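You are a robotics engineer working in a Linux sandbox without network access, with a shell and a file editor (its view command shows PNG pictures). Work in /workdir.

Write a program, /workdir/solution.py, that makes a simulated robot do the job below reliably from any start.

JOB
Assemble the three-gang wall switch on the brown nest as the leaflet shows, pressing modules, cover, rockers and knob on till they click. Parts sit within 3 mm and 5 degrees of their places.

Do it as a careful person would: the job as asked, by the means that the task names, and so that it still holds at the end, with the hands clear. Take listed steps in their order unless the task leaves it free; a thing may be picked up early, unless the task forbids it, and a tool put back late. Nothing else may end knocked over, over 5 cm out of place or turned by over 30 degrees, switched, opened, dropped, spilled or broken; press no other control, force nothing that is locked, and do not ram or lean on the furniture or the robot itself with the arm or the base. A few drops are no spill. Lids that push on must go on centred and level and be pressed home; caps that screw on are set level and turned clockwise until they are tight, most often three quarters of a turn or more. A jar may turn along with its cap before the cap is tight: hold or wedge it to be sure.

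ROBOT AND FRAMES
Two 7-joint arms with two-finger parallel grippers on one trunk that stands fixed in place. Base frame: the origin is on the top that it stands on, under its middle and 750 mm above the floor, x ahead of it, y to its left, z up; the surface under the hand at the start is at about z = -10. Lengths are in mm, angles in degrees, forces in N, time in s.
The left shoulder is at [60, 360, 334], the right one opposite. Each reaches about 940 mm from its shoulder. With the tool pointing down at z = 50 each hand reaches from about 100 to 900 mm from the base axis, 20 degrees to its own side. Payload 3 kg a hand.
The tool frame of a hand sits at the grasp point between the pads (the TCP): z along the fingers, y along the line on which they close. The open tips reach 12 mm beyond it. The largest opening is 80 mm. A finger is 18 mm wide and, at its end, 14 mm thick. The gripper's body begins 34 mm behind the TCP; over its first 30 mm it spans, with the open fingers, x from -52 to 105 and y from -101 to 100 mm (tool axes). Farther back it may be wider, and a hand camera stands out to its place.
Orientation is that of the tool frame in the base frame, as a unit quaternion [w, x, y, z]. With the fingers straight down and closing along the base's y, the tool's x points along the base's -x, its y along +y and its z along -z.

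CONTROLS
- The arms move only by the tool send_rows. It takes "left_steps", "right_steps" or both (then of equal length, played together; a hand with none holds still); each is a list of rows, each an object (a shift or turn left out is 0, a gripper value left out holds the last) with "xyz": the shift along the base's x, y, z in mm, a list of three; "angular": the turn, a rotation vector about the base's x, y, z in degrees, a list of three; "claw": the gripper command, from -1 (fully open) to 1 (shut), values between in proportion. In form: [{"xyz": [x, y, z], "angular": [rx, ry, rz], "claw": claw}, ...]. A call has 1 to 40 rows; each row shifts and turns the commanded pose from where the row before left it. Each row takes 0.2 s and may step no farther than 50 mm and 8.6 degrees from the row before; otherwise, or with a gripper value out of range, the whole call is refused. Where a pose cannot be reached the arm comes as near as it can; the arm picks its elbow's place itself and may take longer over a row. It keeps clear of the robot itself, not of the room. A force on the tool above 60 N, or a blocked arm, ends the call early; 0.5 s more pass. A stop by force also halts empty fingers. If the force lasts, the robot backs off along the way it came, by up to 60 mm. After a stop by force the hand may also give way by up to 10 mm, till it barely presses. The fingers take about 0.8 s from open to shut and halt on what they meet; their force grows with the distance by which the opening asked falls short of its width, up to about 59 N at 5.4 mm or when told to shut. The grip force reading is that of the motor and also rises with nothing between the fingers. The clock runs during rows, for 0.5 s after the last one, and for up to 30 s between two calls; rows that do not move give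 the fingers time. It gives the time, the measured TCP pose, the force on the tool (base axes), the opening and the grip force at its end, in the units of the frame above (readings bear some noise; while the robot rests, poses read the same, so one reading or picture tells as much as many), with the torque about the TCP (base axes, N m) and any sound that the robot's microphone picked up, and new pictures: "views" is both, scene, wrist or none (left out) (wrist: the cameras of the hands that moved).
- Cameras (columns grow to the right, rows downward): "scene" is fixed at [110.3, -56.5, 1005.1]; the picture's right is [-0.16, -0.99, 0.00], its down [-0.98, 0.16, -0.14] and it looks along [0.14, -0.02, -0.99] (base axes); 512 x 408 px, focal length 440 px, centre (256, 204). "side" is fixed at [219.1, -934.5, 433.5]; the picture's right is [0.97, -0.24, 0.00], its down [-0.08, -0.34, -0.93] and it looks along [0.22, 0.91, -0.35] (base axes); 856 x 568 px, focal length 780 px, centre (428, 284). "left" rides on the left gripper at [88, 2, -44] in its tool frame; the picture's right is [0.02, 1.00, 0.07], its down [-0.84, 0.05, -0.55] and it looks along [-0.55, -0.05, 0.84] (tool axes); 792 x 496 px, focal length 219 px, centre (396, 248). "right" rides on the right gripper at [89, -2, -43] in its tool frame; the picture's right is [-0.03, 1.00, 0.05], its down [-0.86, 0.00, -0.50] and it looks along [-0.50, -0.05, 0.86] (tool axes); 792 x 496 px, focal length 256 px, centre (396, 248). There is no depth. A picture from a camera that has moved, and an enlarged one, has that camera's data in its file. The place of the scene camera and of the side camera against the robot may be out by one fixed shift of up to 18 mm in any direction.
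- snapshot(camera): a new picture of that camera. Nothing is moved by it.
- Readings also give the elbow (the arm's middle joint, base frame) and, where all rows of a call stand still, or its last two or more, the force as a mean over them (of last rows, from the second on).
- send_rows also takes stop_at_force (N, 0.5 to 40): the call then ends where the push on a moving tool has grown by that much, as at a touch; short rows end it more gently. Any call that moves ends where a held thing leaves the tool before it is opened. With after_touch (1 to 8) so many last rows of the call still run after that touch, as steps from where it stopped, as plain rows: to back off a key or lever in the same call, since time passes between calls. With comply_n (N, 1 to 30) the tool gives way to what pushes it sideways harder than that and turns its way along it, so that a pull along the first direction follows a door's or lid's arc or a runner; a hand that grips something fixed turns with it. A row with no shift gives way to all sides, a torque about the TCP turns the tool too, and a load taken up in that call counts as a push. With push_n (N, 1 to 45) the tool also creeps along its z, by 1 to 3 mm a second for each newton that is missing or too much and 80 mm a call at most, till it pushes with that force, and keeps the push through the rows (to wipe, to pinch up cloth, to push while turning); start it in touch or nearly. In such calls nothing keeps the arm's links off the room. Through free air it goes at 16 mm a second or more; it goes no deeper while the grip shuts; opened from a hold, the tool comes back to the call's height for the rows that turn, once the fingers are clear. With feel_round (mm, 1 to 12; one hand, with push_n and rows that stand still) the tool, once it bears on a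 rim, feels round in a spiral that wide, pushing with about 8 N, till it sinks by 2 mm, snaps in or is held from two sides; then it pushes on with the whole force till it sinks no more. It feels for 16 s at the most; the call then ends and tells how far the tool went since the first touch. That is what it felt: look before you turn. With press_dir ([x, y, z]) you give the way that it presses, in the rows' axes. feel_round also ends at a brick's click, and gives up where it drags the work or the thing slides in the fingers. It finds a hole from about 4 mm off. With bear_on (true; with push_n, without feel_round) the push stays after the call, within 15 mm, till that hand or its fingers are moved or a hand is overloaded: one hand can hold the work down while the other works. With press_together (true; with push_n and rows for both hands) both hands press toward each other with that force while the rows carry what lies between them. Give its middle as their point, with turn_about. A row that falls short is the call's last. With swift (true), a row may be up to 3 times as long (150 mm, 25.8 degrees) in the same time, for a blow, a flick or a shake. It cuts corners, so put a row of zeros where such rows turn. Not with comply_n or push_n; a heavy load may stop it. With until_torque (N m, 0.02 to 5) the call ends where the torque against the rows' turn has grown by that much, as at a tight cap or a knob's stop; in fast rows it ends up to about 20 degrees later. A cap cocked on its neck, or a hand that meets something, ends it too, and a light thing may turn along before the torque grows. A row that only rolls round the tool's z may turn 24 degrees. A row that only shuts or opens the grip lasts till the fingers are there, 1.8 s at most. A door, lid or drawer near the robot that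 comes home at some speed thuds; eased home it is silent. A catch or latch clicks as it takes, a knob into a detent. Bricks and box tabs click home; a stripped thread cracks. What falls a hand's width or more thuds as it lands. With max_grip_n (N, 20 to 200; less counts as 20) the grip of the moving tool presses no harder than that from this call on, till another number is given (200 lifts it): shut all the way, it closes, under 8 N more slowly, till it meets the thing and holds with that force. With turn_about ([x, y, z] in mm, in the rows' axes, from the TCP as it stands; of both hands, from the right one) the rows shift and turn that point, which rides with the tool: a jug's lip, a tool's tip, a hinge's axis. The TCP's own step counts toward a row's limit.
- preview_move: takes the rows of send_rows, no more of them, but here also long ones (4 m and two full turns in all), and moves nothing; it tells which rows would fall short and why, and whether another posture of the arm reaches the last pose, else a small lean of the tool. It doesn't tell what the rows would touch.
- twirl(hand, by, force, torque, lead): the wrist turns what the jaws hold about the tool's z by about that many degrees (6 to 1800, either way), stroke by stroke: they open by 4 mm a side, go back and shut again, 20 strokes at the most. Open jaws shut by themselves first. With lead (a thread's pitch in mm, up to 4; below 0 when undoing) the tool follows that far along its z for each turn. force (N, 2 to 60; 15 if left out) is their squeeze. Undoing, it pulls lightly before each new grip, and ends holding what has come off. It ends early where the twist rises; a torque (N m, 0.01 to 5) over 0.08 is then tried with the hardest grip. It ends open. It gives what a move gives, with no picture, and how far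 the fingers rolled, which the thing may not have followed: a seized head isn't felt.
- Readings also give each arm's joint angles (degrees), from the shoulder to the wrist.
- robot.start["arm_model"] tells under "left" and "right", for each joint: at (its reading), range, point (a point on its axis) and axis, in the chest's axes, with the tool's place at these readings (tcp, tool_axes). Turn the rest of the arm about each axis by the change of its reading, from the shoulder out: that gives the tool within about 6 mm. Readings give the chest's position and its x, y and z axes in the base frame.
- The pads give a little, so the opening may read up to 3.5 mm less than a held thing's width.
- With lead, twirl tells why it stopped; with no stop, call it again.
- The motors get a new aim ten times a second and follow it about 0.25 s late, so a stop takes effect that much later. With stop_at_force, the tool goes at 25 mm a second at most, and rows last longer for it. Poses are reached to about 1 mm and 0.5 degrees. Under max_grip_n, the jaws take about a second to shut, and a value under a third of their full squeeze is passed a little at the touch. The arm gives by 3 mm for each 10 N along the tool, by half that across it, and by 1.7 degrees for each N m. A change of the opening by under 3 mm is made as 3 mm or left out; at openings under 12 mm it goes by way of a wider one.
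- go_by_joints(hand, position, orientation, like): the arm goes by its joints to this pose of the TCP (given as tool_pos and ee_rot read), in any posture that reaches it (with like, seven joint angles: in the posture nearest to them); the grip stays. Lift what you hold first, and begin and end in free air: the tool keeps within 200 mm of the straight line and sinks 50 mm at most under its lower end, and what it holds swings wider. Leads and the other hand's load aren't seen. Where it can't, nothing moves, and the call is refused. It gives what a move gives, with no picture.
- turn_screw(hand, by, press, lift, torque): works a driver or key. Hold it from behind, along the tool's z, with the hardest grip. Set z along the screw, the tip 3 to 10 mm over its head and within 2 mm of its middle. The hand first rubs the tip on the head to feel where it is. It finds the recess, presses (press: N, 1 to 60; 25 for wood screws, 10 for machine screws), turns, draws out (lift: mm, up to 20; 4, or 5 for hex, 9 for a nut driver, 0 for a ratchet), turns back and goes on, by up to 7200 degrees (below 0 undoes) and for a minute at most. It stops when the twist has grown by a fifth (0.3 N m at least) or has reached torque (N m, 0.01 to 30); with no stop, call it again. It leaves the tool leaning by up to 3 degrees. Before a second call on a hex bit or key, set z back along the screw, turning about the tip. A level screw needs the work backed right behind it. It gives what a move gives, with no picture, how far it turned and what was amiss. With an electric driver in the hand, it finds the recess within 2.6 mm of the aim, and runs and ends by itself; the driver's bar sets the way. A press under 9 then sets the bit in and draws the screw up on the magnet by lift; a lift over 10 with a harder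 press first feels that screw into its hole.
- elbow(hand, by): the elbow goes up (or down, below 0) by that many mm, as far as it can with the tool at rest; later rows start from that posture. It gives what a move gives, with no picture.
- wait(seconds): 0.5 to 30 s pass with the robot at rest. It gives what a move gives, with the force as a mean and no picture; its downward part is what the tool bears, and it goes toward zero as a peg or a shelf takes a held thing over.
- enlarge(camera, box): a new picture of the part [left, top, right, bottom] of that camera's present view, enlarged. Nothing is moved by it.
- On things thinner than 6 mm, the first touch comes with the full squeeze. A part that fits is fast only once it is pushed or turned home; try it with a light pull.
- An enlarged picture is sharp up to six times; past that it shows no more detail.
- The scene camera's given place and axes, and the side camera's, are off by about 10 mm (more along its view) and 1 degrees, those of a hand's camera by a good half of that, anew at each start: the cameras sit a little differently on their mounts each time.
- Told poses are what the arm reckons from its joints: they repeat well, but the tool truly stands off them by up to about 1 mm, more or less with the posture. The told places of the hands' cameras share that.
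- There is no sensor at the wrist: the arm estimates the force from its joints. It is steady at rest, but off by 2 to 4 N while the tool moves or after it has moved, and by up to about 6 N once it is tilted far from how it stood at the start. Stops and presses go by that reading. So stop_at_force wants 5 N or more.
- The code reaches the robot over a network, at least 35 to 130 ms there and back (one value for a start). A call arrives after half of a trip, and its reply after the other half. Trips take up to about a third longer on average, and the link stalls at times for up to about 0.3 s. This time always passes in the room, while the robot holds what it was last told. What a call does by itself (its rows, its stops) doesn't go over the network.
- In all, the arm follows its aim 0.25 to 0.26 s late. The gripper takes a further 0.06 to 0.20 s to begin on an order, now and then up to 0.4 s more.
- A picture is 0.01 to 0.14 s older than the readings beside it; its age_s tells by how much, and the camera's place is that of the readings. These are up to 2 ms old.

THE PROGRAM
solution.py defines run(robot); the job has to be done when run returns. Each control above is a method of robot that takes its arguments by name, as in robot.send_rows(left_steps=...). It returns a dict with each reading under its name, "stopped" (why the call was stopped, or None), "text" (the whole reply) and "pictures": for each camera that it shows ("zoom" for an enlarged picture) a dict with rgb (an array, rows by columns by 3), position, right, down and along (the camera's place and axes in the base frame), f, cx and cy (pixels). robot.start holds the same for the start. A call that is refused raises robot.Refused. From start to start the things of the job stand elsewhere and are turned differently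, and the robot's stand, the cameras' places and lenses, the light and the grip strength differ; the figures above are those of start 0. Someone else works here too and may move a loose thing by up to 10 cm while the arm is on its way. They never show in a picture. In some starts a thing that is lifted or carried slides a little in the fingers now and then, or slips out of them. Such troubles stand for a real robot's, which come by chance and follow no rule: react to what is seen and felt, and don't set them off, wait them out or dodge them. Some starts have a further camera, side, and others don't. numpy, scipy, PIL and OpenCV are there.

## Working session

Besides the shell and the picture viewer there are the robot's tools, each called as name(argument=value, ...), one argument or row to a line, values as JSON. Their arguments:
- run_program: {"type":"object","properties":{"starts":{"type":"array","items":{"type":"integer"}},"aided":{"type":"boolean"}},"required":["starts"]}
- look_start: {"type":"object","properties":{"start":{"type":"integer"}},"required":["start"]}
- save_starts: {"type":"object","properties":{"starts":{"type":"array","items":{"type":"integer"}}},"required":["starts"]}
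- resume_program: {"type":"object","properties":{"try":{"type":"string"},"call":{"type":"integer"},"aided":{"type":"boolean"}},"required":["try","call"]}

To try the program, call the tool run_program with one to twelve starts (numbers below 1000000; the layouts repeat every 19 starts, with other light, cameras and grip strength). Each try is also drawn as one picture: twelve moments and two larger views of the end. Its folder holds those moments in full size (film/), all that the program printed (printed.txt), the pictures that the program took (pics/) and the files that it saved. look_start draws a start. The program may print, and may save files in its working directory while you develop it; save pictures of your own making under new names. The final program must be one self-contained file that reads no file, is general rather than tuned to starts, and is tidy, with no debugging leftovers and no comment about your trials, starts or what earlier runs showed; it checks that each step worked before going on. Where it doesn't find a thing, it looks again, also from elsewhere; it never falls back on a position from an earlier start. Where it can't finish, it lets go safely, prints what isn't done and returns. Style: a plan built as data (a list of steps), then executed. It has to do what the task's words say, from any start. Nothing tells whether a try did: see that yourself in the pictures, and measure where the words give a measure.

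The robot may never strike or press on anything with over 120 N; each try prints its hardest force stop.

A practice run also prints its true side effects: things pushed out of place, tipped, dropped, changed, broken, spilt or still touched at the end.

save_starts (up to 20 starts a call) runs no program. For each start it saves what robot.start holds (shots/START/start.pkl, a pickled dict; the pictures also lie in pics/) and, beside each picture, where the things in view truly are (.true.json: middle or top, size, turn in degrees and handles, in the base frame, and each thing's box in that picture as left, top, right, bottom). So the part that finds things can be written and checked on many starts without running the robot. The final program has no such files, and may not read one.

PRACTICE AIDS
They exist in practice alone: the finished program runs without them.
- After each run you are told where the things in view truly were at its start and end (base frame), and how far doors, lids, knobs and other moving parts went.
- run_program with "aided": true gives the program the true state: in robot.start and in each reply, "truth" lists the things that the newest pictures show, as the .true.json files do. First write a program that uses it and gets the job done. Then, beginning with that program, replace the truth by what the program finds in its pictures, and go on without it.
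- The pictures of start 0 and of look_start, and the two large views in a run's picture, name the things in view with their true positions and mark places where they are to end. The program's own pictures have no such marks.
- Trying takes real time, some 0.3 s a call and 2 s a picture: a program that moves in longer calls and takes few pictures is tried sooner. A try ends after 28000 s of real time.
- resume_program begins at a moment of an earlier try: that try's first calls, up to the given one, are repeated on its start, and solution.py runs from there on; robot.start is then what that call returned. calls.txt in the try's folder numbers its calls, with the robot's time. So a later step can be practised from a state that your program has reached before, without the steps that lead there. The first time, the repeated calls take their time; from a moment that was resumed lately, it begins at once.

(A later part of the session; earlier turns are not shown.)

```bash
cd /workdir && cat src/d_colour.py src/i_scout.py
```

```text
# ----------------------------------------------------------------------------------------------
# Finding things by their colours
# ----------------------------------------------------------------------------------------------

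# The palest and the deepest tint of each colour, and its range of lightness against the mat's.
COLOURS = {
    "teal": ((-0.9, -0.06), (-1.5, -0.15), (-0.4, 1.2)),
    "black": ((0.06, -0.05), (-0.06, 0.08), (-2.5, -0.25)),
    "grey": ((0.06, -0.05), (-0.08, 0.1), (-0.6, 0.6)),
    "steel": ((0.08, -0.08), (-0.08, 0.08), (-0.3, 1.3)),
    "white": ((0.08, -0.1), (-0.08, 0.06), (0.0, 2.5)),
    "orange": ((0.56, -0.42), (0.72, -0.88), (-1.1, 1.2)),
    "amber": ((0.3, -0.4), (0.46, -1.1), (-1.3, 1.5)),
    "red": ((0.4, -0.05), (1.55, -0.08), (-1.3, 1.2)),
    "blue": ((-0.18, 0.34), (-0.65, 0.68), (-1.2, 1.0)),
    "tan": ((0.12, -0.2), (0.26, -0.65), (-0.8, 1.3)),
    "brown": ((0.28, -0.1), (0.6, -0.36), (-1.6, 0.4)),
}
METALS = {"grey", "steel"}
NEUTRAL = METALS | {"black", "white"}


def likeness(view, pixels):
    """For each colour and the mat, how well the pixels pass for it, from 0 to 1."""
    colours = {**COLOURS, "mat": (0.5 * view.mat, 1.5 * view.mat, (-1.6, 0.8))}
    tones, misfits = view.tones(pixels), []
    for pale, deep, (darkest, lightest) in colours.values():
        way, tint = np.subtract(deep, pale), tones[..., :2] - pale
        along = np.clip(tint @ way / (way @ way), 0, 1)[..., None] * way
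        light = tones[..., 2] - np.clip(tones[..., 2], darkest, lightest)
        misfits.append((norm(tint - along) / (0.06 + 0.12 * norm(along + pale))) ** 2 + (light / 0.2) ** 2)
    least = np.min(misfits, 0)
    return dict(zip(colours, np.exp((least - misfits) / 2 - (least / 12) ** 2).astype(np.float32)))


def unexplained(view, pixels):
    """Which pixels show something other than the shapes that the view is known to have in it.

    On bare metal, that is also what is lighter or much darker than the rest of it.
    """
    seen, light = likeness(view, pixels), view.tones(pixels)[..., 2]
    traces = [trace(view, shape, pose, pixels) for shape, pose in view.screens]
    nearest = np.min([depths for depths, _ in traces], 0)
    clear, odd = np.ones(light.shape, bool), np.zeros(light.shape, bool)
    for (shape, _), (depths, solids) in zip(view.screens, traces):
        colours = {solid.colour for solid in shape.solids}
        colours |= NEUTRAL if colours & NEUTRAL else set()
        fits = None in colours or np.max([seen[colour] for colour in colours], 0) > 0.15
        clear &= ~(fits & (solids >= 0))
        for index, solid in enumerate(shape.solids):
            metal = (solids == index) & (depths == nearest) & (solid.colour in METALS)
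            if metal.any():
                contrast = light - np.median(light[metal])
                odd |= metal & ((contrast > 0.15) | (contrast < -0.55))
    return (clear | odd) & view.contains(pixels)


def match_colours(view, shape, poses, slack, credit):
    """Slides poses that lie at one place, by up to slack, to where the view has the shape's colours.

    Returns for each pose how well its colours match there, from 0 to 1, and the pose as slid.
    Pixels that other things may account for match with the given credit.
    """
    middle = apply(poses[0], shape.middle)
    cell = shape.radius / 19
    steps = int(slack / cell)
    offsets = np.arange(-23 - steps, 24 + steps) * cell * view.pixels_per_mm(middle)
    offsets *= norm(view.rays(view.project(middle)))
    pixels = view.project(middle) + lattice(offsets, offsets)
    clear = unexplained(view, pixels).astype(np.float32)
    seen = {colour: match * clear for colour, match in likeness(view, pixels).items()}
    colours = np.array([solid.colour for solid in shape.solids] + [""])
    own = np.max([seen[colour] for colour in colours[:-1]], 0)

    def total(image, mask):
        return cv2.matchTemplate(image, mask.astype(np.float32), cv2.TM_CCORR)

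    matches = []
    for pose in poses:
        drawn = colours[render(view, shape, pose, pixels[steps:steps + 47, steps:steps + 47])]
        inside = drawn != ""
        halo = cv2.dilate(inside.astype(np.uint8), disc(2)) > ndimage.binary_fill_holes(inside)
        hits = sum(total(seen[colour] + credit * (1 - clear), drawn == colour) for colour in set(colours[:-1]))
        score = hits / (inside.sum() + 1 + total(own, halo))
        column, row = np.unravel_index(score.argmax(), score.shape)
        centre = apply(pose, shape.middle)
        slid = view.on_level(view.project(centre) + offsets[[23 + column, 23 + row]], centre[2])
        matches.append((float(score.max()), shift(*(slid - centre)) @ pose if steps else pose))
    return matches


def agreement(view, shape, pose):
    """How well the colours of a shape at this pose match the view; less if most of it would be hidden."""
    in_sight = 1 - view.hidden(apply(pose, shape.edge_samples[0][::3]), view.screens).mean()
    return match_colours(view, shape, [pose], 0, 0.7)[0][0] * min(in_sight / 0.4, 1)


def colours_fit(view, shape, pose):
    """Whether the view has the shape's colours where nothing hides it, even on small amber marks."""
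    corners, camera = view.project(apply(pose, shape.points)), view.pose[:3, 3]
    pixels = lattice(*np.linspace(corners.min(0), corners.max(0), 70).T).reshape(-1, 2)
    depths, solids = trace(view, shape, pose, pixels)
    shown = np.isfinite(depths) & view.contains(pixels)
    others = [screen for screen in view.screens if screen[0] is not shape]
    shown[shown] = ~view.hidden(camera + view.rays(pixels[shown]) * depths[shown, None], others)
    seen, colours = likeness(view, pixels[shown]), np.array([solid.colour for solid in shape.solids])[solids[shown]]
    fits = np.array([seen[colour][index] > 0.1 for index, colour in enumerate(colours)])
    marks = fits[colours == "amber"]
    return fits.sum() > 0.45 * len(fits) and (len(marks) < 15 or marks.mean() > 0.25)


def patches(match, others, radius):
    """The cells of a map, best first, around which a patch of about this radius stands alone."""
    contrast = cv2.GaussianBlur(match, (0, 0), 0.5 * radius) - cv2.GaussianBlur(others, (0, 0), 1.1 * radius)
    cells = np.argwhere((contrast == cv2.dilate(contrast, disc(radius))) & (contrast > 0.06))
    return sorted(map(tuple, cells), key=lambda cell: -contrast[cell])


# ----------------------------------------------------------------------------------------------
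# Looking for things, and reading the leaflet
# ----------------------------------------------------------------------------------------------

POSSIBLE, SURE, CERTAIN, PERFECT = 0.24, 0.38, 0.52, 0.7   # grades of how well edges and colours match
NEAR, FAR = 240, 450    # the camera's distance for a close look and for a search
FLAT, LOOSE = (7, 7, 1, 0.7, 0.7, 7, 0), (6, 6, 8, 13, 13, 13, 0)   # how far a fit may shift, turn and grow
LOOK_YAWS = (0, -50, 50, -100, 100)
OVERVIEWS = [pointing((380, y, 380), 0, 28) for y in (-460, -200, 60)]
STATIONS = [(340, -200), (340, 60), (340, -460), (340, 320), (200, -660), (520, -300), (520, 150),
            (150, -100), (150, 150), (450, -660), (300, 600)]

# Where the leaflet draws the three slots, left to right: the modules' tops and fronts in its
# third panel, and the finished switch from above.
MODULE_TOPS = np.array([(39.3, 218), (51.5, 214.5), (63.3, 210)])
MODULE_FRONTS = np.array([(34, 204.7), (45.7, 200.7), (57.3, 197.3)])
FROM_ABOVE = np.array([(136.7, 63.7), (151.3, 63.7), (166.3, 63.7)])
MODULE_LOOKS = {"light module": ((MODULE_TOPS, "black"), (MODULE_FRONTS, "black")),
                "dimmer module": ((MODULE_TOPS, "white"), (MODULE_FRONTS, "blue")),
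                "heater module": ((MODULE_TOPS, "orange"), (MODULE_FRONTS, "orange"))}
CAP_LOOKS = {"white rocker": ((FROM_ABOVE + (0, 3.5), "white"), (FROM_ABOVE - (0, 3.5), "white")),
             "red rocker": ((FROM_ABOVE + (0, 8), "red"), (FROM_ABOVE - (0, 8), "red")),
             "knob": ((FROM_ABOVE + (0, 2.5), "amber"), (FROM_ABOVE - (0, 2.5), "tan"))}


def on_leaflet(places):
    return apply(LEAFLET_FACE, np.insert(np.reshape(places, (-1, 2)).astype(float), 2, 0, 1))


def spot_leaflet(views, table):
    """The rough pose of the big white board that leans back, facing the robot."""
    inner = on_leaflet(lattice(np.linspace(-195, 195, 9), np.linspace(12, 260, 6)))
    outer = np.vstack([on_leaflet(lattice([-226, 226], np.linspace(12, 240, 6))),
                       on_leaflet(lattice(np.linspace(-195, 195, 9), [-20]))])
    points = np.vstack([inner, outer])
    weights = np.concatenate([np.full(len(inner), 1 / len(inner)), np.full(len(outer), -1 / len(outer))])
    pixels = lattice(*(np.arange(0.0, length, 4) for length in views[0].size))
    maps = [cv2.blur((likeness(view, pixels)["white"] - 0.5) * unexplained(view, pixels), (3, 3)) for view in views]
    tries = lattice(np.arange(250, 800, 25), np.arange(-600, 601, 25), np.arange(-140, -39, 10), [1.0]).reshape(-1, 4)
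    random = np.random.default_rng(0)
    for scatter in (1, 0.5, 0.25, 0):
        flat = (points[:, 0] + 1j * points[:, 1]) * tries[:, 3:] * np.exp(1j * np.radians(tries[:, 2:3]))
        world = np.stack([flat.real + tries[:, :1], flat.imag + tries[:, 1:2], table + points[:, 2] * tries[:, 3:]], -1)
        score = sum(ndimage.map_coordinates(white, np.moveaxis(view.project(world) / 4, -1, 0), order=0) @ weights
                    for white, view in zip(maps, views))
        tries = np.repeat(tries[np.argsort(-score)[:20]], 60, 0) + scatter * random.normal(0, [12, 12, 4, 0.04], (1200, 4))
    x, y, yaw, _ = tries.mean(0)
    return shift(x, y, table) @ turn(z=yaw)


def read_order(view, pose, looks):
    """Which of the named parts the leaflet shows in which slot, left to right; None if that is not clear."""
    slides = lattice(np.arange(-4, 5), np.arange(-4, 5)).reshape(-1, 1, 2)
    patch = lattice(np.linspace(-3, 3, 5), np.linspace(-1.5, 1.5, 5)).reshape(-1, 2)

    def match(place, colour):
        pixels = view.project(apply(pose, on_leaflet(place + slides + patch)))
        return likeness(view, pixels)[colour].reshape(len(slides), -1).mean(1)

    fits = {(name, slot): sum(match(places[slot], colour) for places, colour in marks)
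            for name, marks in looks.items() for slot in range(3)}
    (best, order), (second, _), *_ = sorted(((sum(fits[name, slot] for slot, name in enumerate(order)).max(), order)
                                             for order in itertools.permutations(looks)), reverse=True)
    return order if best > 2 and best > second + 0.3 else None


def best_of(fits):
    return max(fits, key=lambda fit: fit[0], default=(0, None))


def better(plain, other):
    """Of two fits, the plainer one unless the other matches clearly better."""
    return other if other[0] > max(1.15 * plain[0], SURE + 0.06) else plain


class Scout:
    """Keeps what is known of the bench in step with what the hands' cameras show."""

    def __init__(self, arms):
        self.arms, self.bench = arms, arms.bench
        self.overviews, self.searches = [], 0

    def view(self, but=None, points=None, margin=0.0):
        view = self.arms.active.look(points, margin)
        view.screens += self.bench.fixtures() + self.bench.plates + self.bench.small_things(but)
        return view

    def look_from(self, place, distance, yaws=LOOK_YAWS, tilts=(30, 45)):
        """Takes a camera to that distance from a place, looking down on it."""
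        mount = self.arms.active.mount
        poses = [pointing(place, yaw, tilt) @ shift(*-apply(mount, [0, 0, distance])) for yaw in yaws for tilt in tilts]
        self.arms.go_to_any(poses, np.linspace(0, 2, len(poses)))

    def survey(self):
        """Finds the leaflet and the bare mat from high over everything."""
        hand, bench, views = self.arms.active, self.bench, []
        for pose in OVERVIEWS:
            hand.move(pose, within=5)
            views.append(hand.look())
            bench.note_bare_mat(views[-1])
        self.overviews = views
        self.fit_leaflet(views, spot_leaflet(views, bench.table))

    def fit_leaflet(self, views, pose):
        leaflet = self.bench.leaflet
        pose = shift(z=self.bench.table - pose[2, 3]) @ rigid(pose)
        leaflet.pose, _ = max((fit_pose(views, leaflet.shape, pose @ grow(size), (18, 18, 0, 0, 0, 4, 4), 28)
                               for size in (0.93, 1.0, 1.07)), key=lambda fit: fit[1])
        self.bench.map_ground()

    def read_leaflet(self):
        """The modules and the parts that go on them, each from left to right."""
        leaflet = self.bench.leaflet
        for across, tilt in ((0, -10), (70, -5), (-50, -15), (110, 0)):
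            place = apply(leaflet.pose, [across, 0, 0]) + [0, 0, 350]
            self.arms.go_to_any([pointing(place, heading(leaflet.pose[:3, 1]) + yaw, tilt) for yaw in (0, -20, 20)],
                                np.array([0, 2, 2]))
            hand = self.arms.active
            self.fit_leaflet([*self.overviews, hand.look(apply(leaflet.pose, leaflet.shape.points), 25)], leaflet.pose)
            modules, caps = (read_order(hand.look(apply(leaflet.pose, on_leaflet(places)), 25), leaflet.pose, looks)
                             for places, looks in ((MODULE_TOPS, MODULE_LOOKS), (FROM_ABOVE, CAP_LOOKS)))
            if modules and caps and modules.index("dimmer module") == caps.index("knob"):
                return modules, caps
        raise Trouble("the leaflet could not be read")

    def judge(self, view, thing, poses, spread, reach):
        """The best fit from any of these poses, graded by its edges, its colours and whether it rests on something."""
        fits = [fit_pose([view], thing.shape, pose, spread, reach) for pose in poses]
        if spread == LOOSE:
            fits += [fit_pose([view], thing.shape, pose, spread, reach / 2) for pose, _ in fits]
        relief = self.bench.relief(thing)

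        def grounded(pose):
            points = apply(pose, thing.shape.edge_samples[0])
            amiss = max(self.bench.table - points[:, 2].min(), relief.headroom(points, 4) - max(thing.levels))
            return np.clip(1.5 - amiss / 6, 0, 1)

        return best_of((quality * agreement(view, thing.shape, pose) * grounded(pose), pose)
                       for pose, quality in fits if colours_fit(view, thing.shape, pose))

    def likely(self, view, thing, poses, slack, count):
        """A few unlike ones of these poses, slid to where they match the view's colours best."""
        matches = sorted(match_colours(view, thing.shape, poses, slack, 0.2), key=lambda match: -match[0])
        chosen = []
        for score, pose in matches:
            if len(chosen) < count and score > max(0.38, 0.8 * matches[0][0]) and all(
                    norm(turn_between(rigid(pose), rigid(other))) > 20 or abs(pose[2, 3] - other[2, 3]) > 5
                    for other in chosen):
                chosen.append(pose)
        return chosen

    def recognise(self, thing, place):
        """The likeliest pose of a thing that shows in front of a place, with how well it matches."""
        bench, shape = self.bench, thing.shape
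        slack = 0.5 * shape.radius + 4
        view = self.view(thing, place[None], 1.2 * shape.radius + slack)
        ray = np.array([view.on_level(view.project(place), bench.table + rise) for rise in range(70, 7, -2)])
        perch = ray[np.argmax(bench.relief(thing).headroom(ray[:, None], 2) < 9)]
        places = [view.on_level(view.project(place), ray[-1, 2] + level * bench.size) for level in thing.levels]
        places += [perch] if thing.last_place is not None and perch[2] > ray[-1, 2] + 3 else []
        poses = [shape.resting(turn(z=yaw) @ turn(x=x, y=y) @ grow(bench.size), place, place[2] - 8)
                 for place in places for x, y in thing.rests
                 for yaw in range(0, 360 // thing.folds if (x + y) % 180 == 0 else 360, 12)]
        spread = (4, 4, 0, 0, 0, 10, 7) if thing is bench.nest else (4, 4, 0.7, 0, 0, 10, 1)
        best = self.judge(view, thing, self.likely(view, thing, poses, slack, 8), spread, 4 + shape.radius / 10)
        if best[0] < CERTAIN and thing.last_place is not None:
            attitudes = [turn(*vector) for vector in Rotation.random(1200, 0).as_rotvec(degrees=True)]
            poses = [shift(*perch) @ each @ grow(bench.size) @ shift(*-shape.middle) for each in attitudes]
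            best = better(best, self.judge(view, thing, self.likely(view, thing, poses, slack, 14), LOOSE, 7))
        return best

    def search_here(self, things, centre, reach, enough):
        """Looks for the things within reach of a place that the camera has in view.

        Returns those that it may have seen but that do not match well enough, each with its place.
        """
        bench, view, matches = self.bench, self.view(), []
        bench.note_bare_mat(view)
        places = lattice(*(np.arange(-reach, reach, 2.0) + mid for mid in centre[:2]), [bench.table + 12])[:, :, 0]
        pixels = view.project(places)
        seen = likeness(view, pixels)
        for thing in things:
            clear = cv2.erode(unexplained(view, pixels).astype(np.float32), disc(1))
            cells = []
            for colour in thing.badge:
                found = patches(seen[colour] * clear, (1 - seen["mat"]) * clear, thing.shape.radius / 2)
                cells += [cell for cell in found[:3] if all(norm(np.subtract(cell, other)) > 4 for other in cells)]
            for cell in cells:
                score, pose = self.recognise(thing, places[cell])
                if score > SURE and view.hidden(apply(pose, thing.shape.points), self.arms.active.screens()).any():
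                    score = SURE
                matches += [(score, thing, pose)] if score > POSSIBLE else []
                if score > PERFECT:
                    view.screens.append((thing.shape, pose))
                    break
        taken, doubts = [], []
        for score, thing, pose in sorted(matches, key=lambda match: -match[0]):
            spot = view.on_level(view.project(apply(pose, thing.shape.middle)), bench.table + 10)
            if thing.pose is None and all(norm(spot - other) > 20 for other in taken):
                if score > enough:
                    thing.pose = pose if thing.folds > 1 else bench.facing_front(pose)
                    thing.last_place = thing.middle
                    taken.append(spot)
                else:
                    doubts.append((thing, spot))
        return doubts

    def find(self, *wanted):
        """Looks for those things whose poses are not known, first near where they were, then all over the bench."""
        self.searches += 1
        yaws = np.roll(LOOK_YAWS, self.searches)
        lookouts = [([thing], thing.last_place, distance, yaws + spin)
                    for thing in wanted if thing.last_place is not None
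                    for distance, spin in ((NEAR, 0), (NEAR + 90, 180), (NEAR - 40, 90))]
        lookouts += [(wanted, station, FAR, LOOK_YAWS) for station in STATIONS]
        while lookouts:
            sought, place, distance, yaws = lookouts.pop(0)
            if any(thing.pose is None for thing in sought):
                with suppress(Trouble):
                    self.look_from([*place[:2], self.bench.table], distance, yaws)
                    doubts = self.search_here([thing for thing in wanted if thing.pose is None],
                                              place, 0.7 * distance, CERTAIN if distance == FAR else SURE)
                    lookouts[:0] = [([thing], spot, NEAR, LOOK_YAWS) for thing, spot in doubts if distance == FAR]

    def check(self, thing):
        """Measures a thing anew from close by; forgets its pose if it is not there."""
        view = self.view(thing, apply(thing.pose, thing.shape.points), 12)
        poses = [rigid(thing.pose) @ grow(self.bench.size)]
        score, pose = better(*(self.judge(view, thing, poses, spread, 9) for spread in (FLAT, LOOSE)))
        thing.last_place = thing.middle
        thing.pose = pose if score > SURE else None
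        return thing.pose is not None

    def view_of_work(self, part, pose):
        """A close view of the nest's top and of a part that is supposed to be at this pose."""
        top = apply(self.bench.nest.pose, outline(80, 80, GRID_TOP))
        view = self.view(part, np.vstack([top, apply(pose, part.shape.points)]), 6)
        view.screens.append((part.shape, pose))
        return view

    def follow_work(self, view):
        """Moves the nest and the parts fitted so far to where this view shows them."""
        nest = self.bench.nest
        built = [thing for thing in self.bench.things.values() if thing.seated] or [nest]
        sights = [(view, thing.shape, lambda by, place=inv(nest.pose) @ thing.pose: nudge(nest.pose, by) @ place)
                  for thing in built]
        change, quality = align(sights, (3, 3, 2, 0, 0, 2, 0), 4)
        if quality < 0.3:
            raise Trouble("the work on the nest does not look as it should")
        correction = nudge(nest.pose, change) @ inv(nest.pose)
        for thing in {nest, *built}:
            thing.pose = correction @ thing.pose
```

```bash
cd /workdir && cat src/e_chain.py src/f_hand.py src/g_bench.py
```

```text
# ----------------------------------------------------------------------------------------------
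# The arms' joints
# ----------------------------------------------------------------------------------------------

ARM_RADIUS = 58


def dot(a, b):
    return (a * b).sum(-1, keepdims=True)


def angle_about(axis, a, b):
    return np.arctan2(dot(axis, np.cross(a, b)), dot(a, b))


class Chain:
    """The kinematics of one arm. All methods work on many postures (rows of seven angles) at once."""

    def __init__(self, model, chest):
        self.at = np.array(model["at"])
        self.low, self.high = np.array(model["range"]).T
        self.points, self.axes = apply(chest, model["point"]), np.array(model["axis"]) @ chest[:3, :3].T
        self.axes /= norm(self.axes)[:, None]
        self.tool = chest @ frame(model["tcp"], model["tool_axes"])
        self.skews = np.cross(np.eye(3), self.axes[:, None])

    def state(self, postures):
        """The tool's pose, and a point on each joint's axis with that axis."""
        angles = np.radians(postures - self.at)[..., None, None]
        links = np.zeros((len(postures), 7, 4, 4)) + np.eye(4)
        links[..., :3, :3] += np.sin(angles) * self.skews + (1 - np.cos(angles)) * (self.skews @ self.skews)
        links[..., :3, 3] = self.points - (links[..., :3, :3] @ self.points[..., None])[..., 0]
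        for joint in range(1, 7):
            links[:, joint] = links[:, joint - 1] @ links[:, joint]
        points, axes = ((links[..., :3, :3] @ each[..., None])[..., 0] for each in (self.points, self.axes))
        return links[:, 6] @ self.tool, points + links[..., :3, 3], axes

    def tool_at(self, posture):
        return self.state(posture[None])[0][0]

    def bulk(self, postures):
        """The tool's pose, the middles of balls that fill the arm from elbow to wrist, and the elbow's axis."""
        tools, points, axes = self.state(postures)
        elbow, wrist = points[:, 3], points[:, 4]
        balls = [*np.linspace(elbow, wrist, 6), *(elbow + side * axes[:, 3] for side in (-55, 55)),
                 *(wrist + side * axes[:, 5] for side in (-60, 60))]
        return tools, np.stack(balls, 1), axes[:, 3]

    def margins(self, postures):
        """How far each joint stays from its limits."""
        return np.minimum(postures - self.low, self.high - postures)

    def follow(self, posture, goal):
        """The postures, nearest first, that put the tool at a nearby goal and are not far from the given one."""
        found, moved = list(self.solve(goal[None])[0]), posture
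        for _ in range(12):
            (tool,), (points,), (axes,) = self.state(moved[None])
            error = np.concatenate([goal[:3, 3] - tool[:3, 3], 200 * np.radians(turn_between(tool, goal))])
            if norm(error) < 0.5:
                found.append(moved)
                break
            rates = np.hstack([np.cross(axes, tool[:3, 3] - points), 200 * axes])
            used = rates * np.clip(self.margins(moved) / 6, 0.02, 1)[:, None]
            change = used @ np.linalg.solve(rates.T @ used + 16 * np.eye(6), error)
            moved = np.clip(moved + np.degrees(change), self.low, self.high)
        return sorted((each for each in found if norm(each - posture) < 70), key=lambda each: norm(each - posture))

    def solve(self, goals):
        """Postures, one for each step of the last joint and each bend of the wrist, that put the tool at the goals.

        Returns them with the indices of their goals.
        """
        (tool,), (points,), (axes,) = self.state(np.array([[0, 0, 0, 90, 0, 90, 0]]))
        senses = np.sign(axes.sum(1)) * [1, 1, 1, 1, 1, 1, -1]
        upper, fore, last = np.diff([*points[1::2], tool[:3, 3]], axis=0) @ [1j, 0, 1]
        choices = lattice(np.radians(np.arange(self.low[6] + 3, self.high[6], 5)), [-1, 1]).reshape(-1, 2)
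        roll, branch = senses[6] * choices[:, :1], choices[:, 1:]
        x, y, z, tcp = (goals[:, None, :3, column] for column in range(4))
        outward = np.sin(roll) * y - np.cos(roll) * x
        reach = tcp - last.imag * outward + last.real * z - points[1]
        with np.errstate(invalid="ignore"):
            fold = np.arccos((dot(reach, reach) - abs(upper) ** 2 - abs(fore) ** 2) / (2 * abs(upper * fore)))
            elbow = fold + np.angle(1j * upper / fore)
            ahead = (upper * np.exp(-1j * elbow) - 1j * fore).real
            seen = dot(reach, outward) - 1j * dot(reach, z)
            bend = np.angle(seen * np.exp(1j * branch * np.arccos(ahead / abs(seen))))
        forearm = np.cos(bend) * outward - np.sin(bend) * z
        hinge = np.cross(reach, forearm)
        hinge /= norm(hinge)[..., None]
        arm = np.cos(elbow) * forearm - np.sin(elbow) * np.cross(hinge, forearm)
        _, left, up = np.eye(3)
        pivot = np.cross(up, arm) * np.sign(dot(hinge, np.cross(up, arm)))
        pivot /= norm(pivot)[..., None] + 1e-12
        postures = senses * np.degrees(np.concatenate(np.broadcast_arrays(
            angle_about(up, left, pivot), angle_about(pivot, up, arm), angle_about(arm, pivot, hinge), elbow,
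            angle_about(forearm, hinge, np.cross(outward, z)), bend + np.pi / 2, roll), -1))
        possible = self.margins(postures).min(-1) > 2
        return postures[possible], np.nonzero(possible)[0]


# ----------------------------------------------------------------------------------------------
# The hands and their cameras
# ----------------------------------------------------------------------------------------------

TIP, PAD_MIDDLE = 11.94, 3.25


class Trouble(Exception):
    """Something did not go as planned."""


class Refusal(Trouble):
    """The robot would not carry out a call."""


class Link:
    """The robot's controls, its latest readings and the number of clicks that it has heard."""

    def __init__(self, robot):
        self.robot, self.readings, self.clicks = robot, dict(robot.start), 0

    def call(self, control, **arguments):
        try:
            reply = getattr(self.robot, control)(**arguments)
        except self.robot.Refused as refusal:
            raise Refusal(f"{control} was refused: {refusal}") from refusal
        self.readings.update(reply)
        self.clicks += any(sound in str(reply.get("heard")) for sound in ("snap", "click"))
        return reply


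def camera_pose(picture):
    return frame(picture["position"], [picture[axis] for axis in ("right", "down", "along")])


def finger_poses(opening):
    return [turn(z=yaw) @ shift(y=opening / 2) for yaw in (0, 180)]


def finger_points(opening):
    tip = lattice(np.linspace(-8.7, 8.7, 7), np.linspace(0, 14.36, 6), [TIP]).reshape(-1, 3)
    points = np.vstack([tip, FINGER.points, FINGER.edge_samples[0][::7], KNUCKLE.points])
    return np.vstack([apply(pose, points) for pose in finger_poses(opening)])


def row(a, b):
    return {"xyz": (b[:3, 3] - a[:3, 3]).tolist(), "angular": turn_between(a, b).tolist()}


def apart(a, b):
    """How far two poses lie apart, a degree counting as a millimetre."""
    return max(norm(a[:3, 3] - b[:3, 3]), norm(turn_between(a, b)))


class Hand:
    def __init__(self, link, side):
        self.link, self.side = link, side
        start = link.readings
        self.chain = Chain(start["arm_model"][side], frame(start["chest position"], start["chest axes"]))
        self.shoulder = self.chain.points[0]
        outward = np.sign(self.shoulder[1])
        self.parking = pointing(self.shoulder + [190, 260 * outward, 46], 45 * outward)
        self.lens = start["pictures"][side]
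        self.told_mount = self.mount = inv(self.pose) @ camera_pose(self.lens)
        self.casts, self.mat = {side: 0.0, "zoom": 0.0}, None
        self.shunned = []   # tool poses that did not work out

    def reading(self, name):
        return np.array(self.link.readings[f"{self.side}_{name}"])

    @property
    def pose(self):
        return frame(self.reading("tool_pos"), Rotation.from_quat(np.roll(self.reading("ee_rot"), -1)).as_matrix().T)

    @property
    def opening(self):
        return float(self.reading("width"))

    def send(self, rows, **options):
        """Plays the rows and tells why they were stopped, if they were."""
        for first in range(0, len(rows), 40):
            reply = self.link.call("send_rows", **{f"{self.side}_steps": rows[first:first + 40]}, **options)
            if reply["stopped"]:
                return reply["stopped"]
        return None

    def rows(self, poses, pace):
        rows = []
        for a, b in itertools.pairwise([self.pose, *poses]):
            count = int(max(norm(b[:3, 3] - a[:3, 3]) / pace, norm(turn_between(a, b)) / 8.4)) + 1
            rows += [row(a, blend(a, b, 1 / count))] * count
        return rows

    def move(self, *poses, pace=35, within=2.0):
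        """Goes through the poses in free air and comes to rest at the last one."""
        stopped = self.send(self.rows(poses, pace) + [{}])
        for _ in range(3):
            if stopped or apart(self.pose, poses[-1]) <= within:
                break
            stopped = self.send(self.rows(poses[-1:], pace))
        if stopped:
            raise Trouble(stopped)
        if apart(self.pose, poses[-1]) > within + 2:
            raise Trouble(f"the {self.side} hand fell short of its aim")

    def line_up(self, pose, points, within):
        """Corrects the hand till these points of the tool frame stand right over where the pose has them."""
        for tolerance in np.linspace(within, 2.2 * within, 12):
            if norm((apply(pose, points) - apply(self.pose, points))[:, :2]).max() < tolerance:
                return
            self.send([row(self.pose, blend(self.pose, shift(z=self.pose[2, 3] - pose[2, 3]) @ pose, 0.8))])

    def feel_toward(self, poses, pace, force):
        """Goes through the poses till the push has grown by that force; tells whether it touched."""
        return self.send(self.rows(poses, pace), stop_at_force=force) is not None

    def push_down(self, force, floor, drag=0.0):
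        """Goes down slowly, yielding sideways, till something clicks or the push or the height is reached.

        drag: a level shift to make as soon as the tool bears on something.
        """
        clicks, at_rest, push = self.link.clicks, self.reading("ft_force"), np.zeros(3)
        for _ in range(40):
            if self.link.clicks > clicks or push[2] > force or self.pose[2, 3] < floor + 0.5:
                return
            aside = 0.06 * push[:2] * (push[2] > 8)
            if push[2] > 4:
                aside, drag = aside + drag, 0.0
            if self.send([{"xyz": (np.append(aside, max(floor - self.pose[2, 3], -1.6)) / 4).tolist()}] * 4):
                return
            push = self.reading("ft_force") - at_rest

    def rise(self, height):
        self.send(self.rows([shift(z=height) @ self.pose], 20))

    def swing(self, postures, stride):
        """Goes straight up to the first posture and by its joints through the others. Tells whether it could."""
        first, last = self.chain.state(postures[[0, -1]])[0]
        if apart(self.pose, first) > 10:
            self.move(first, pace=20, within=np.inf)
        if apart(self.pose, first) < 15:
            for start, goal in itertools.pairwise(postures):
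                if not self.hop(start, goal, stride):
                    break
        return apart(self.pose, last) < 15

    def hop(self, start, goal, stride):
        """Goes from one posture to another and tells whether it could.

        A hop that is far or is refused is made by halves, and at last by rows.
        """
        span, middle, tool = np.abs(goal - start).max(), (start + goal) / 2, self.chain.tool_at(goal)
        if span < 70 and apart(self.pose, tool) < stride:
            quaternion = np.roll(Rotation.from_matrix(tool[:3, :3]).as_quat(), 1)
            with suppress(Refusal):
                reply = self.link.call("go_by_joints", hand=self.side, position=tool[:3, 3].tolist(),
                                       orientation=quaternion.tolist(), like=goal.tolist())
                if reply["stopped"]:
                    raise Trouble(reply["stopped"])
                return True
        if span > 12:
            return self.hop(start, middle, stride) and self.hop(middle, goal, stride)
        self.move(tool, pace=15, within=np.inf)
        return apart(self.pose, tool) < 15

    def can_reach(self, pose):
        preview = self.link.call("preview_move", **{f"{self.side}_steps": self.rows([pose], 30)})
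        return "every row is in reach" in preview["text"]

    def set_opening(self, opening):
        if abs(opening - self.opening) > 1:
            self.send([{"claw": float(np.clip(1 - opening / 40, -1, 1))}, {}], max_grip_n=30)

    def holds(self):
        """Whether something stays between the shut fingers."""
        self.send([{}] * 5)
        return self.opening > 3

    def screens(self):
        fingers = [(shape, self.pose @ pose) for pose in finger_poses(self.opening) for shape in (FINGER, KNUCKLE)]
        return [*fingers, (PALM, self.pose)]

    def view(self, picture, tool, cast=0.0):
        return View(picture["rgb"], tool @ self.mount, picture["f"], (picture["cx"] - 0.5, picture["cy"] - 0.5),
                    self.screens(), cast, self.mat)

    def look(self, points=None, margin=0.0):
        """A new view from the hand's camera, enlarged to these points and a margin if they are given."""
        if points is None:
            name, reply = self.side, self.link.call("snapshot", camera=self.side)
        else:
            whole = self.view(self.lens, self.pose)
            pixels = whole.project(np.vstack([points + margin * way for way in (*np.eye(3), *-np.eye(3))]))
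            pixels = np.clip(pixels, 0, whole.size)
            half = whole.size / 2 * np.clip((np.ptp(pixels, axis=0) / whole.size).max(), 1 / 6, 1)
            centre = np.clip((pixels.min(0) + pixels.max(0)) / 2, half, whole.size - half)
            corners = np.concatenate([centre - half, centre + half]).round().astype(int).tolist()
            name, reply = "zoom", self.link.call("enlarge", camera=self.side, box=corners)
        picture = reply["pictures"][name]
        return self.view(picture, camera_pose(picture) @ inv(self.told_mount), self.casts[name])

    def calibrate(self):
        """Finds how the camera truly sits, and its colour cast, from the fingers seen against the mat."""
        sights = []
        for opening, groups in ((80, (slice(0, 1), slice(1, 2))), (30, (slice(0, 2),))):
            self.set_opening(opening)
            fingers = finger_poses(self.opening)
            for group in groups:
                view = self.look(np.vstack([apply(self.pose @ pose, FINGER.points) for pose in fingers[group]]), 14)
                view.pose, view.screens = np.eye(4), []
                sights += [(view, FINGER, lambda by, pose=pose: inv(nudge(self.told_mount, by)) @ pose)
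                           for pose in fingers]
        correction, quality = align(sights, (14, 14, 14, 1.2, 1.2, 1.2, 0), 14)
        if quality < 0.45:
            return False
        self.mount = nudge(self.told_mount, correction)
        whole, part = self.look(), sights[-1][0]
        part.pose = whole.pose
        pixels = lattice(*(np.arange(0.0, length, 3) for length in whole.size)).reshape(-1, 2)
        white = np.any([render(whole, FINGER, self.pose @ pose, pixels) > 0 for pose in fingers], 0)
        whole.cast = np.median(whole.tones(pixels[white]), 0)
        tones = whole.tones(pixels)
        mat = np.median(tones[(tones[:, 0] < -0.15) & (tones[:, 0] + tones[:, 1] < -0.25)], 0)
        whole.cast[2] += mat[2]
        same_pixels = whole.project(part.pose[:3, 3] + part.rays(pixels))
        self.casts = {self.side: whole.cast, "zoom": np.median(part.tones(pixels) - whole.tones(same_pixels), 0)}
        self.mat = mat[:2]
        return True


# ----------------------------------------------------------------------------------------------
# What is known of the bench
# ----------------------------------------------------------------------------------------------

CELL, COARSE, VOXEL = 2, 4, 8
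LOW = 30    # the relief has tall things only up to this height
UNSEEN = 24     # how high a part reaches that has come to lie somewhere unnoticed
HANDY = (360, 0)    # where both hands work at ease
MAP_CORNER = np.array([-240, -1040])
MAP_PLACES = MAP_CORNER + CELL * lattice(np.arange(600) + 0.5, np.arange(1040) + 0.5)
COARSE_PLACES = MAP_PLACES[COARSE // 2::COARSE, COARSE // 2::COARSE]


def map_cells(points):
    cells = ((points[..., :2] - MAP_CORNER) / CELL).astype(int)
    return tuple(cells[..., axis].clip(0, MAP_PLACES.shape[axis] - 1) for axis in (0, 1))


def raise_map(heights, shape, pose):
    window = tuple(slice(cells.min(), cells.max() + 1) for cells in map_cells(apply(pose, shape.points)))
    tops = shape.heights(pose, MAP_PLACES[window].reshape(-1, 2))
    heights[window] = np.maximum(heights[window], tops.reshape(heights[window].shape))


class Relief:
    """How high things reach over each spot of the bench."""

    def __init__(self, heights):
        self.maps = {0: heights}

    def headroom(self, points, margin):
        """How far the lowest of each set of points stays over all that stands within a margin of it."""
        if margin not in self.maps:
            self.maps[margin] = cv2.dilate(self.maps[0], disc(margin / CELL))
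        return (points[..., 2] - self.maps[margin][map_cells(points)]).min(-1)


class Bench:
    def __init__(self, hands):
        self.things = make_things()
        self.nest = self.things["nest"]
        self.stand = Thing("stand", stand_shape())
        self.leaflet = Thing("leaflet", leaflet_shape())
        self.table, self.size = -10.0, 0.98
        self.robot_parts = [(POST, np.eye(4))] + [(ARM_BASE, shift(*hand.shoulder[:2])) for hand in hands]
        self.plates = [(ARM_PLATE, shift(*hand.shoulder[:2])) for hand in hands]
        self.keep_off = [((0, 0), 0, 500, 40)]  # upright capsules: place, low end, high end and radius
        self.keep_off += [(hand.shoulder[:2], low, hand.shoulder[2], radius)
                          for hand in hands for low, radius in ((0, 93), (hand.shoulder[2], 120))]
        self.bare = np.zeros(COARSE_PLACES.shape[:2], bool)
        self.ground = self.distances = None

    def fixtures(self):
        return self.robot_parts + ([] if self.leaflet.pose is None else [(EASEL, self.leaflet.pose)])

    def small_things(self, but=None):
        return [(thing.shape, thing.pose) for thing in (*self.things.values(), self.stand)
                if thing.pose is not None and thing is not but]

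    def facing_front(self, pose):
        return max(pose, pose @ turn(z=180), key=lambda each: each[:3, 1] @ self.leaflet.pose[:3, 1])

    def note_bare_mat(self, view):
        pixels = view.project(np.insert(COARSE_PLACES, 2, self.table, -1))
        bare = (likeness(view, pixels)["mat"] > 0.6) & unexplained(view, pixels)
        self.bare |= ndimage.binary_opening(bare, np.ones((3, 3)))

    def map_ground(self):
        """Maps what stays put. Whatever hides the mat and is not known counts as a stack of boxes."""
        ground = np.full(MAP_PLACES.shape[:2], self.table, np.float32)
        for shape, pose in self.fixtures():
            raise_map(ground, shape, pose)
        self.ground = ground
        heights = self.relief().maps[0]
        for shape, pose in self.plates:
            raise_map(heights, shape, shift(z=20) @ pose)
        known = heights[::COARSE, ::COARSE] > self.table + 1
        clutter = ndimage.binary_opening(~self.bare & ~ndimage.binary_dilation(known, disc(3)), disc(2))
        clutter = ndimage.binary_dilation(clutter, disc(2)) & ~self.bare & ~known
        ground[clutter.repeat(COARSE, 0).repeat(COARSE, 1)] = self.table + 135
        self.ground = np.minimum(ground, np.float32(self.table + LOW))
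        levels = VOXEL * np.arange(0.5, 80)
        air = ground[COARSE // 2::COARSE, COARSE // 2::COARSE, None] < np.maximum(levels, self.table + 1)
        self.distances = VOXEL * (ndimage.distance_transform_edt(air) - 0.5)
        for place, low, high, radius in self.keep_off:
            gaps = np.hypot(norm(COARSE_PLACES - place)[..., None], levels - levels.clip(low, high))
            self.distances = np.minimum(self.distances, gaps - radius)

    def room(self, points, radius=0):
        """How far each set of balls stays from all tall things and, if they have a radius, over all low ones."""
        voxels = np.moveaxis((points - [*MAP_CORNER, 0]) / VOXEL - 0.5, -1, 0)
        gaps = ndimage.map_coordinates(self.distances, voxels, order=1, mode="nearest")
        return (np.minimum(gaps, points[..., 2] - self.table - 20) if radius else gaps).min(-1) - radius

    def relief(self, but=None, floor=0):
        heights = np.maximum(self.ground, np.float32(self.table + floor))
        for shape, pose in self.small_things(but):
            raise_map(heights, shape, pose)
        return Relief(heights)

    def relief_of(self, shape, pose):
        heights = np.full_like(self.ground, self.table)
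        raise_map(heights, shape, pose)
        return Relief(heights)

    def free_spots(self, part, count):
        """Some places on the bare mat, between the part and the nest, where it can be set down."""
        rise = self.relief(part).maps[0][::COARSE, ::COARSE] - self.table
        room = VOXEL * ndimage.distance_transform_edt(rise < 1)
        cost = (0.15 * norm(COARSE_PLACES - part.last_place[:2]) + 0.2 * norm(COARSE_PLACES - self.nest.middle[:2])
                + 0.2 * norm(COARSE_PLACES - HANDY) + 1.5 * np.maximum(220 - self.distances[..., 15], 0))
        cost[room < part.shape.radius + 32] = np.inf
        spots = []
        while len(spots) < count and np.isfinite(cost.min()):
            spots.append(COARSE_PLACES[np.unravel_index(cost.argmin(), cost.shape)])
            cost[norm(COARSE_PLACES - spots[-1]) < 130] = np.inf
        return spots
```

```bash
cd /workdir && cat src/h_plan.py
```

```text
# ----------------------------------------------------------------------------------------------
# Ways through free air
# ----------------------------------------------------------------------------------------------


def crowding(room):
    return np.where(room > 5, 2 * np.clip(1 - room / 35, 0, 1) ** 2, np.inf)


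class Arms:
    """Both hands, of which one works while the other is parked."""

    def __init__(self, link):
        self.left, self.right = self.hands = [Hand(link, side) for side in ("left", "right")]
        self.bench = Bench(self.hands)
        self.active = self.right

    def stances(self, hand, tools):
        """Postures for these tool poses, the index of each one's pose, and how awkward each is."""
        postures, indices = hand.chain.solve(tools)
        _, balls, hinges = hand.chain.bulk(postures)
        cramp = 4 * (np.clip(1 - hand.chain.margins(postures) / 18, 0, 1) ** 2).sum(1)
        twist = 1.5 * hinges[:, 2] ** 2 + np.where(np.abs(postures[:, 4]) < 95, (postures[:, 4] / 120) ** 2, np.inf)
        return postures, indices, cramp + twist + crowding(self.bench.room(balls, ARM_RADIUS))

    def strain(self, hand, tools, relief):
        """How awkward each tool pose is for a hand: 0 if it is easy, infinite if it cannot be taken."""
        costs, body = np.full(len(tools), np.inf), apply_each(tools, HAND_POINTS)
        headroom = relief.headroom(body, 6)
        free = np.flatnonzero(headroom > 1)
        _, indices, efforts = self.stances(hand, tools[free])
        np.minimum.at(costs, free[indices], efforts)
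        costs[free] += crowding(self.bench.room(body[free])) + np.maximum(7 - headroom[free], 0)
        for pose in hand.shunned:
            costs += 6 * (np.abs((tools - pose) * [60, 60, 60, 1]).max((1, 2)) < 10)
        return costs

    def room(self, hand, postures, body=HAND_POINTS):
        tools, balls, _ = hand.chain.bulk(postures)
        return np.minimum(self.bench.room(apply_each(tools, body)), self.bench.room(balls, ARM_RADIUS))

    def ladder(self, hand, posture, least):
        """The postures through which an arm passes as its tool goes straight up, from the least height on."""
        rungs, tool = [], hand.chain.tool_at(posture)
        room = min(self.room(hand, posture[None])[0] - 3, 5)
        for height in (0, 18, 36, 55, 80, 110, 145, 185, 230, 280, 330):
            options = hand.chain.follow(posture, shift(z=least + height) @ tool)
            posture = next((each for each in options if self.room(hand, each[None])[0] >= room), None)
            if posture is None:
                break
            rungs.append(tuple(posture))
        return rungs

    def way(self, hand, start, pose, above, tips, lift=0):
        """Postures between which the arm can swing, from straight over a posture to straight over a pose; or None.

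        tips: points on the fingers and on what they hold.
        """
        relief, body = self.bench.relief(floor=UNSEEN), np.vstack([HAND_POINTS, tips])

        @cache
        def free(a, b):
            span = np.abs(np.subtract(a, b)).max()
            postures = np.linspace(a, b, int(span / 2.5) + 3)
            tools = hand.chain.state(postures)[0]
            path = tools[:, :3, 3]
            stray = norm(path[:, None] - np.linspace(path[0], path[-1], 20)).min(1).max()
            arch = np.minimum(8 + span * (0.5 - np.abs(np.linspace(-0.5, 0.5, len(path)))), 35)
            if stray > 180 or path[:, 2].min() < path[[0, -1], 2].min() - 40:
                return False
            room = self.room(hand, postures, body)
            return (np.all(relief.headroom(apply_each(tools, body), 10) > arch)
                    and np.all(room > np.minimum(arch + room[[0, -1]].min() - 14, 18)))

        goals, _, efforts = self.stances(hand, pose[None])
        ups, random = self.ladder(hand, start, lift), np.random.default_rng(0)
        for goal in goals[np.argsort(efforts)[:np.isfinite(efforts).sum()][:12:3]]:
            ends = sorted(itertools.product(enumerate(ups), enumerate(self.ladder(hand, goal, max(above, lift)))),
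                          key=lambda pair: pair[0][0] + pair[1][0])
            easy = [((each[0] + each[2]).clip(-99, 99), -20, 0, 130, 0, 70, each[6]) for each in (start, goal)]
            others = random.normal((start + goal + sum(np.array(easy))) / 4, 25, (30, 7))
            others = map(tuple, others[hand.chain.margins(others).min(1) > 5])
            for stops, ((_, up), (_, down)) in itertools.product(((), *zip(easy), easy, *zip(others)), ends):
                if all(itertools.starmap(free, itertools.pairwise((up, *stops, down)))):
                    return np.array([up, *stops, down])
        return None

    def go(self, hand, pose, above=0.0, load=()):
        """Takes a hand to so far above a pose to which it can then go straight down. Tells whether it got there."""
        tips = np.vstack([finger_points(hand.opening), *load])
        for lift in (0, 80):
            way = self.way(hand, hand.reading("joint angles"), pose, above, tips, lift)
            if way is None:
                break
            if hand is not self.active:
                self.park()
                self.active = hand
            if hand.swing(way, 90 if load else 300) and hand.can_reach(pose):
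                hand.move(shift(z=above) @ pose)
                return True
        hand.shunned.append(pose)
        return False

    def park(self):
        if not self.go(self.active, self.active.parking):
            raise Trouble(f"the {self.active.side} hand finds no way out")

    def go_to_any(self, poses, costs=0.0, above=0.0):
        """Takes the handiest hand to so far above the best of these poses and returns that pose's index."""
        relief = self.bench.relief()
        table = np.array([self.strain(hand, np.reshape(poses, (-1, 4, 4)), relief) + costs + 1.5 * (hand is not self.active)
                          + [apart(hand.pose, pose) / 400 for pose in poses] for hand in self.hands])
        for side, index in zip(*np.unravel_index(np.argsort(table, None)[:8], table.shape)):
            if np.isfinite(table[side, index]) and self.go(self.hands[side], poses[index], above):
                return index
        raise Trouble("neither hand can get there")


# ----------------------------------------------------------------------------------------------
# Choosing grips and moves
# ----------------------------------------------------------------------------------------------

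PLAY, LOOK_HEIGHT, AWKWARD = 3.0, 38, 6
TOPPLE = 50     # a part that is set down with more lean than this falls toward the hand,
RETREAT = shift(z=-75)  # which then draws back like this


@dataclass(eq=False)
class Grip:
    hold: np.ndarray    # the tool's pose in the part's frame
    width: float
    bite: float         # how far the fingertips reach below the middle of the faces
    cost: float


@dataclass(eq=False)
class Move:
    hand: Hand
    grip: Grip
    take: np.ndarray    # the tool's pose where it grips
    goal: np.ndarray    # the part's pose where it is put
    cost: float
    to_seat: bool = False


def grips(part, pose, relief):
    """The grips in which the fingers get around a part that lies at this pose."""
    found = []
    for pinch in part.pinches:
        point, axis = apply(pose, pinch.point), rigid(pose)[:3, :3] @ pinch.axis
        if abs(axis[2]) > 0.45:
            continue
        width = pinch.width * size_of(pose)
        fingers = np.vstack([finger_points(width), finger_points(width + 2 * PLAY)])
        down = axis[2] * axis - [0, 0, 1]
        for across, tilt in itertools.product((axis, -axis), pinch.tilts):
            lean = turn(y=tilt) @ shift(z=-PAD_MIDDLE)
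            tool = frame(point, [np.cross(across, down), across, down]) @ lean
            depth = apply(lean, fingers)[:, 2].max()
            bite = min(pinch.bite, depth, depth + relief.headroom(apply(tool, fingers), 2) - 0.9)
            tool = shift(z=depth - bite) @ tool
            own = apply(inv(tool) @ pose, part.shape.edge_samples[0][::2])
            beside = np.column_stack([own[:, 0], np.abs(own[:, 1]) - width / 2 - PLAY, own[:, 2]])
            if bite > 0.8 and all(solid.distance(points).min() > 0 for shape, points in
                                  ((FINGER, beside), (KNUCKLE, beside), (PALM, own)) for solid in shape.solids):
                cost = pinch.cost + abs(tilt) / 30 + 2 * (1 - bite / min(pinch.bite, depth))
                found.append(Grip(inv(rigid(pose)) @ tool, width, bite, cost))
    return found


def release_gaps(tools, width, relief):
    """How far over these poses the fingers must stay to open freely."""
    fingers = np.vstack([finger_points(width + 2), finger_points(width + 2 * PLAY)])
    return np.maximum(0.7 - relief.headroom(apply_each(tools, fingers), 0), 0)


def hover_height(part, goal, size, relief):
    """How far over its goal a part clears all that stands around that."""
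    return max(-relief.headroom(apply(goal @ grow(size), part.shape.edge_samples[0]), 6), 0) + 13


def load_points(part, hold, size):
    return apply(inv(hold) @ grow(size), np.vstack([part.shape.points, part.shape.edge_samples[0][::6]]))


class Planner:
    """Finds moves for a part: straight to its seat, or else to where it can be gripped better."""

    def __init__(self, arms):
        self.arms, self.bench = arms, arms.bench
        self.tried = {part: [] for part in self.bench.things.values()}

    def moves(self, part, pose, options, goals, drop, relief):
        """The moves that take a part from a pose to one of the goals and let it fall no more than drop."""
        found, takes = [], rigid(pose) @ np.reshape([grip.hold for grip in options], (-1, 4, 4))
        for hand in self.arms.hands:
            for grip, take, effort in zip(options, takes, self.arms.strain(hand, takes, relief)):
                puts = goals @ grip.hold
                fair = (puts[:, 2, 0] > -0.38) & (np.abs(puts[:, 2, 1]) < 0.1) & (puts[:, 2, 2] < 0.1)
                if np.isinf(effort) or not fair.any():
                    continue
                puts = puts[fair]
                gaps = release_gaps(puts, grip.width, relief)
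                puts[:, 2, 3] += gaps
                costs = effort + grip.cost + gaps / 5 + self.arms.strain(hand, puts, relief) + (1 + puts[:, 2, 2])
                costs += norm(puts[:, :3, 1] - take[:3, 1]) / 4 + 3 * np.maximum(-puts[:, 2, 0], 0)
                found += [Move(hand, grip, take, goal, cost)
                          for goal, gap, cost in zip(goals[fair], gaps, costs) if gap <= drop and np.isfinite(cost)]
        return found

    def settled(self, part, pose):
        """The pose that a part takes when it is let go on the table at this one."""
        ups = np.array([attitude[2, :3] for x, y in part.rests for attitude in part.alike(turn(x=x, y=y))])
        up = pose[:3, :3] @ ups[np.argmax(ups @ pose[2, :3])]
        tip_over = turn(*Rotation.align_vectors([0, 0, 1], up)[0].as_rotvec(degrees=True))
        pose = rigid(pose) @ grow(self.bench.size)
        return part.shape.resting(tip_over @ pose, apply(pose, part.shape.middle), self.bench.table)

    def places_to_rest(self, part):
        """Poses on free spots of the table in which the part would stay, and be no less upright than now."""
        bench, attitudes = self.bench, {}
        leans = np.array([(8, 0), *((0, lean) for lean in (0, 8, 16, *part.leans))])
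        for (x, y), lean in itertools.product(part.rests, (*leans, *-leans)):
            least = 0.9 if norm(lean) in part.leans else max(rigid(part.pose)[2, 2] - 0.3, -0.5)
            for rest in part.alike(turn(x=x, y=y))[::max(part.folds // 2, 1)]:
                if not lean.any() or rest[2, 2] > least:
                    attitudes[(*rest[2, :3].round(2), *lean)] = turn(*lean) @ rest @ grow(bench.size)
        places = np.reshape([rigid(part.shape.resting(turn(z=yaw) @ attitude, spot, bench.table))
                             for spot in bench.free_spots(part, 4) for yaw in range(0, 360, 45)
                             for attitude in attitudes.values()], (-1, 4, 4))
        return places if part.folds > 1 else places[places[:, :3, 1] @ part.pose[:3, 1] > 0.5]

    def detours(self, part, options, seats, relief):
        """Moves that lay a part on the table as it has not lain before. Their costs include the way on from there."""
        by_goal, by_rest, grips_at_rest = {}, {}, {}
        for move in self.ranked(self.moves(part, part.pose, options, self.places_to_rest(part), 3, relief)):
            by_goal.setdefault(move.goal.tobytes(), []).append(move)
        for group in by_goal.values():
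            rest = self.settled(part, group[0].goal)
            up, place = tuple(rest[2, :3].round(1)), tuple(rest.round(1).flat)
            if up not in grips_at_rest:
                grips_at_rest[up] = grips(part, rest, relief)
            if place not in by_rest:
                onward = self.moves(part, rest, grips_at_rest[up], seats, part.drop, relief)
                by_rest[place] = (min([move.cost for move in onward], default=12 + 8 * (1 - up[2]) ** 2)
                                  + (apply(rest, part.shape.middle)[2] - self.bench.table) / 5
                                  + 20 * any(apart(rigid(rest), earlier) < 35 for earlier in self.tried[part]))
            lean = norm(turn_between(group[0].goal, rigid(rest)))
            for move in group:
                move.cost += by_rest[place] + min(lean, 30) / 8
                if lean > TOPPLE:
                    move.cost += self.arms.strain(move.hand, (move.goal @ move.grip.hold @ RETREAT)[None], relief)[0]
                if np.isfinite(move.cost):
                    yield move

    def ranked(self, moves):
        return sorted(moves, key=lambda move: move.cost + 0.8 * (move.hand is not self.arms.active))

    def next_move(self, part, seat, due):
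        """Makes the way to the place over the part where the best move begins, and returns that move or None.

        A part that is not due yet is only laid aside.
        """
        arms, relief, seats = self.arms, self.bench.relief(part), np.array(part.alike(seat))
        self.tried[part] += part.alike(rigid(part.pose))
        options, refused = grips(part, part.pose, relief), []
        moves = [replace(move, to_seat=True)
                 for move in self.moves(part, part.pose, options, seats, part.drop, relief) if due]
        if all(move.cost > AWKWARD for move in moves):
            moves += self.detours(part, options, seats, relief)
        for move in self.ranked(moves):
            if (move.hand, move.grip) not in refused:
                if arms.go(move.hand, move.take, LOOK_HEIGHT):
                    return move
                refused.append((move.hand, move.grip))
        return None
```

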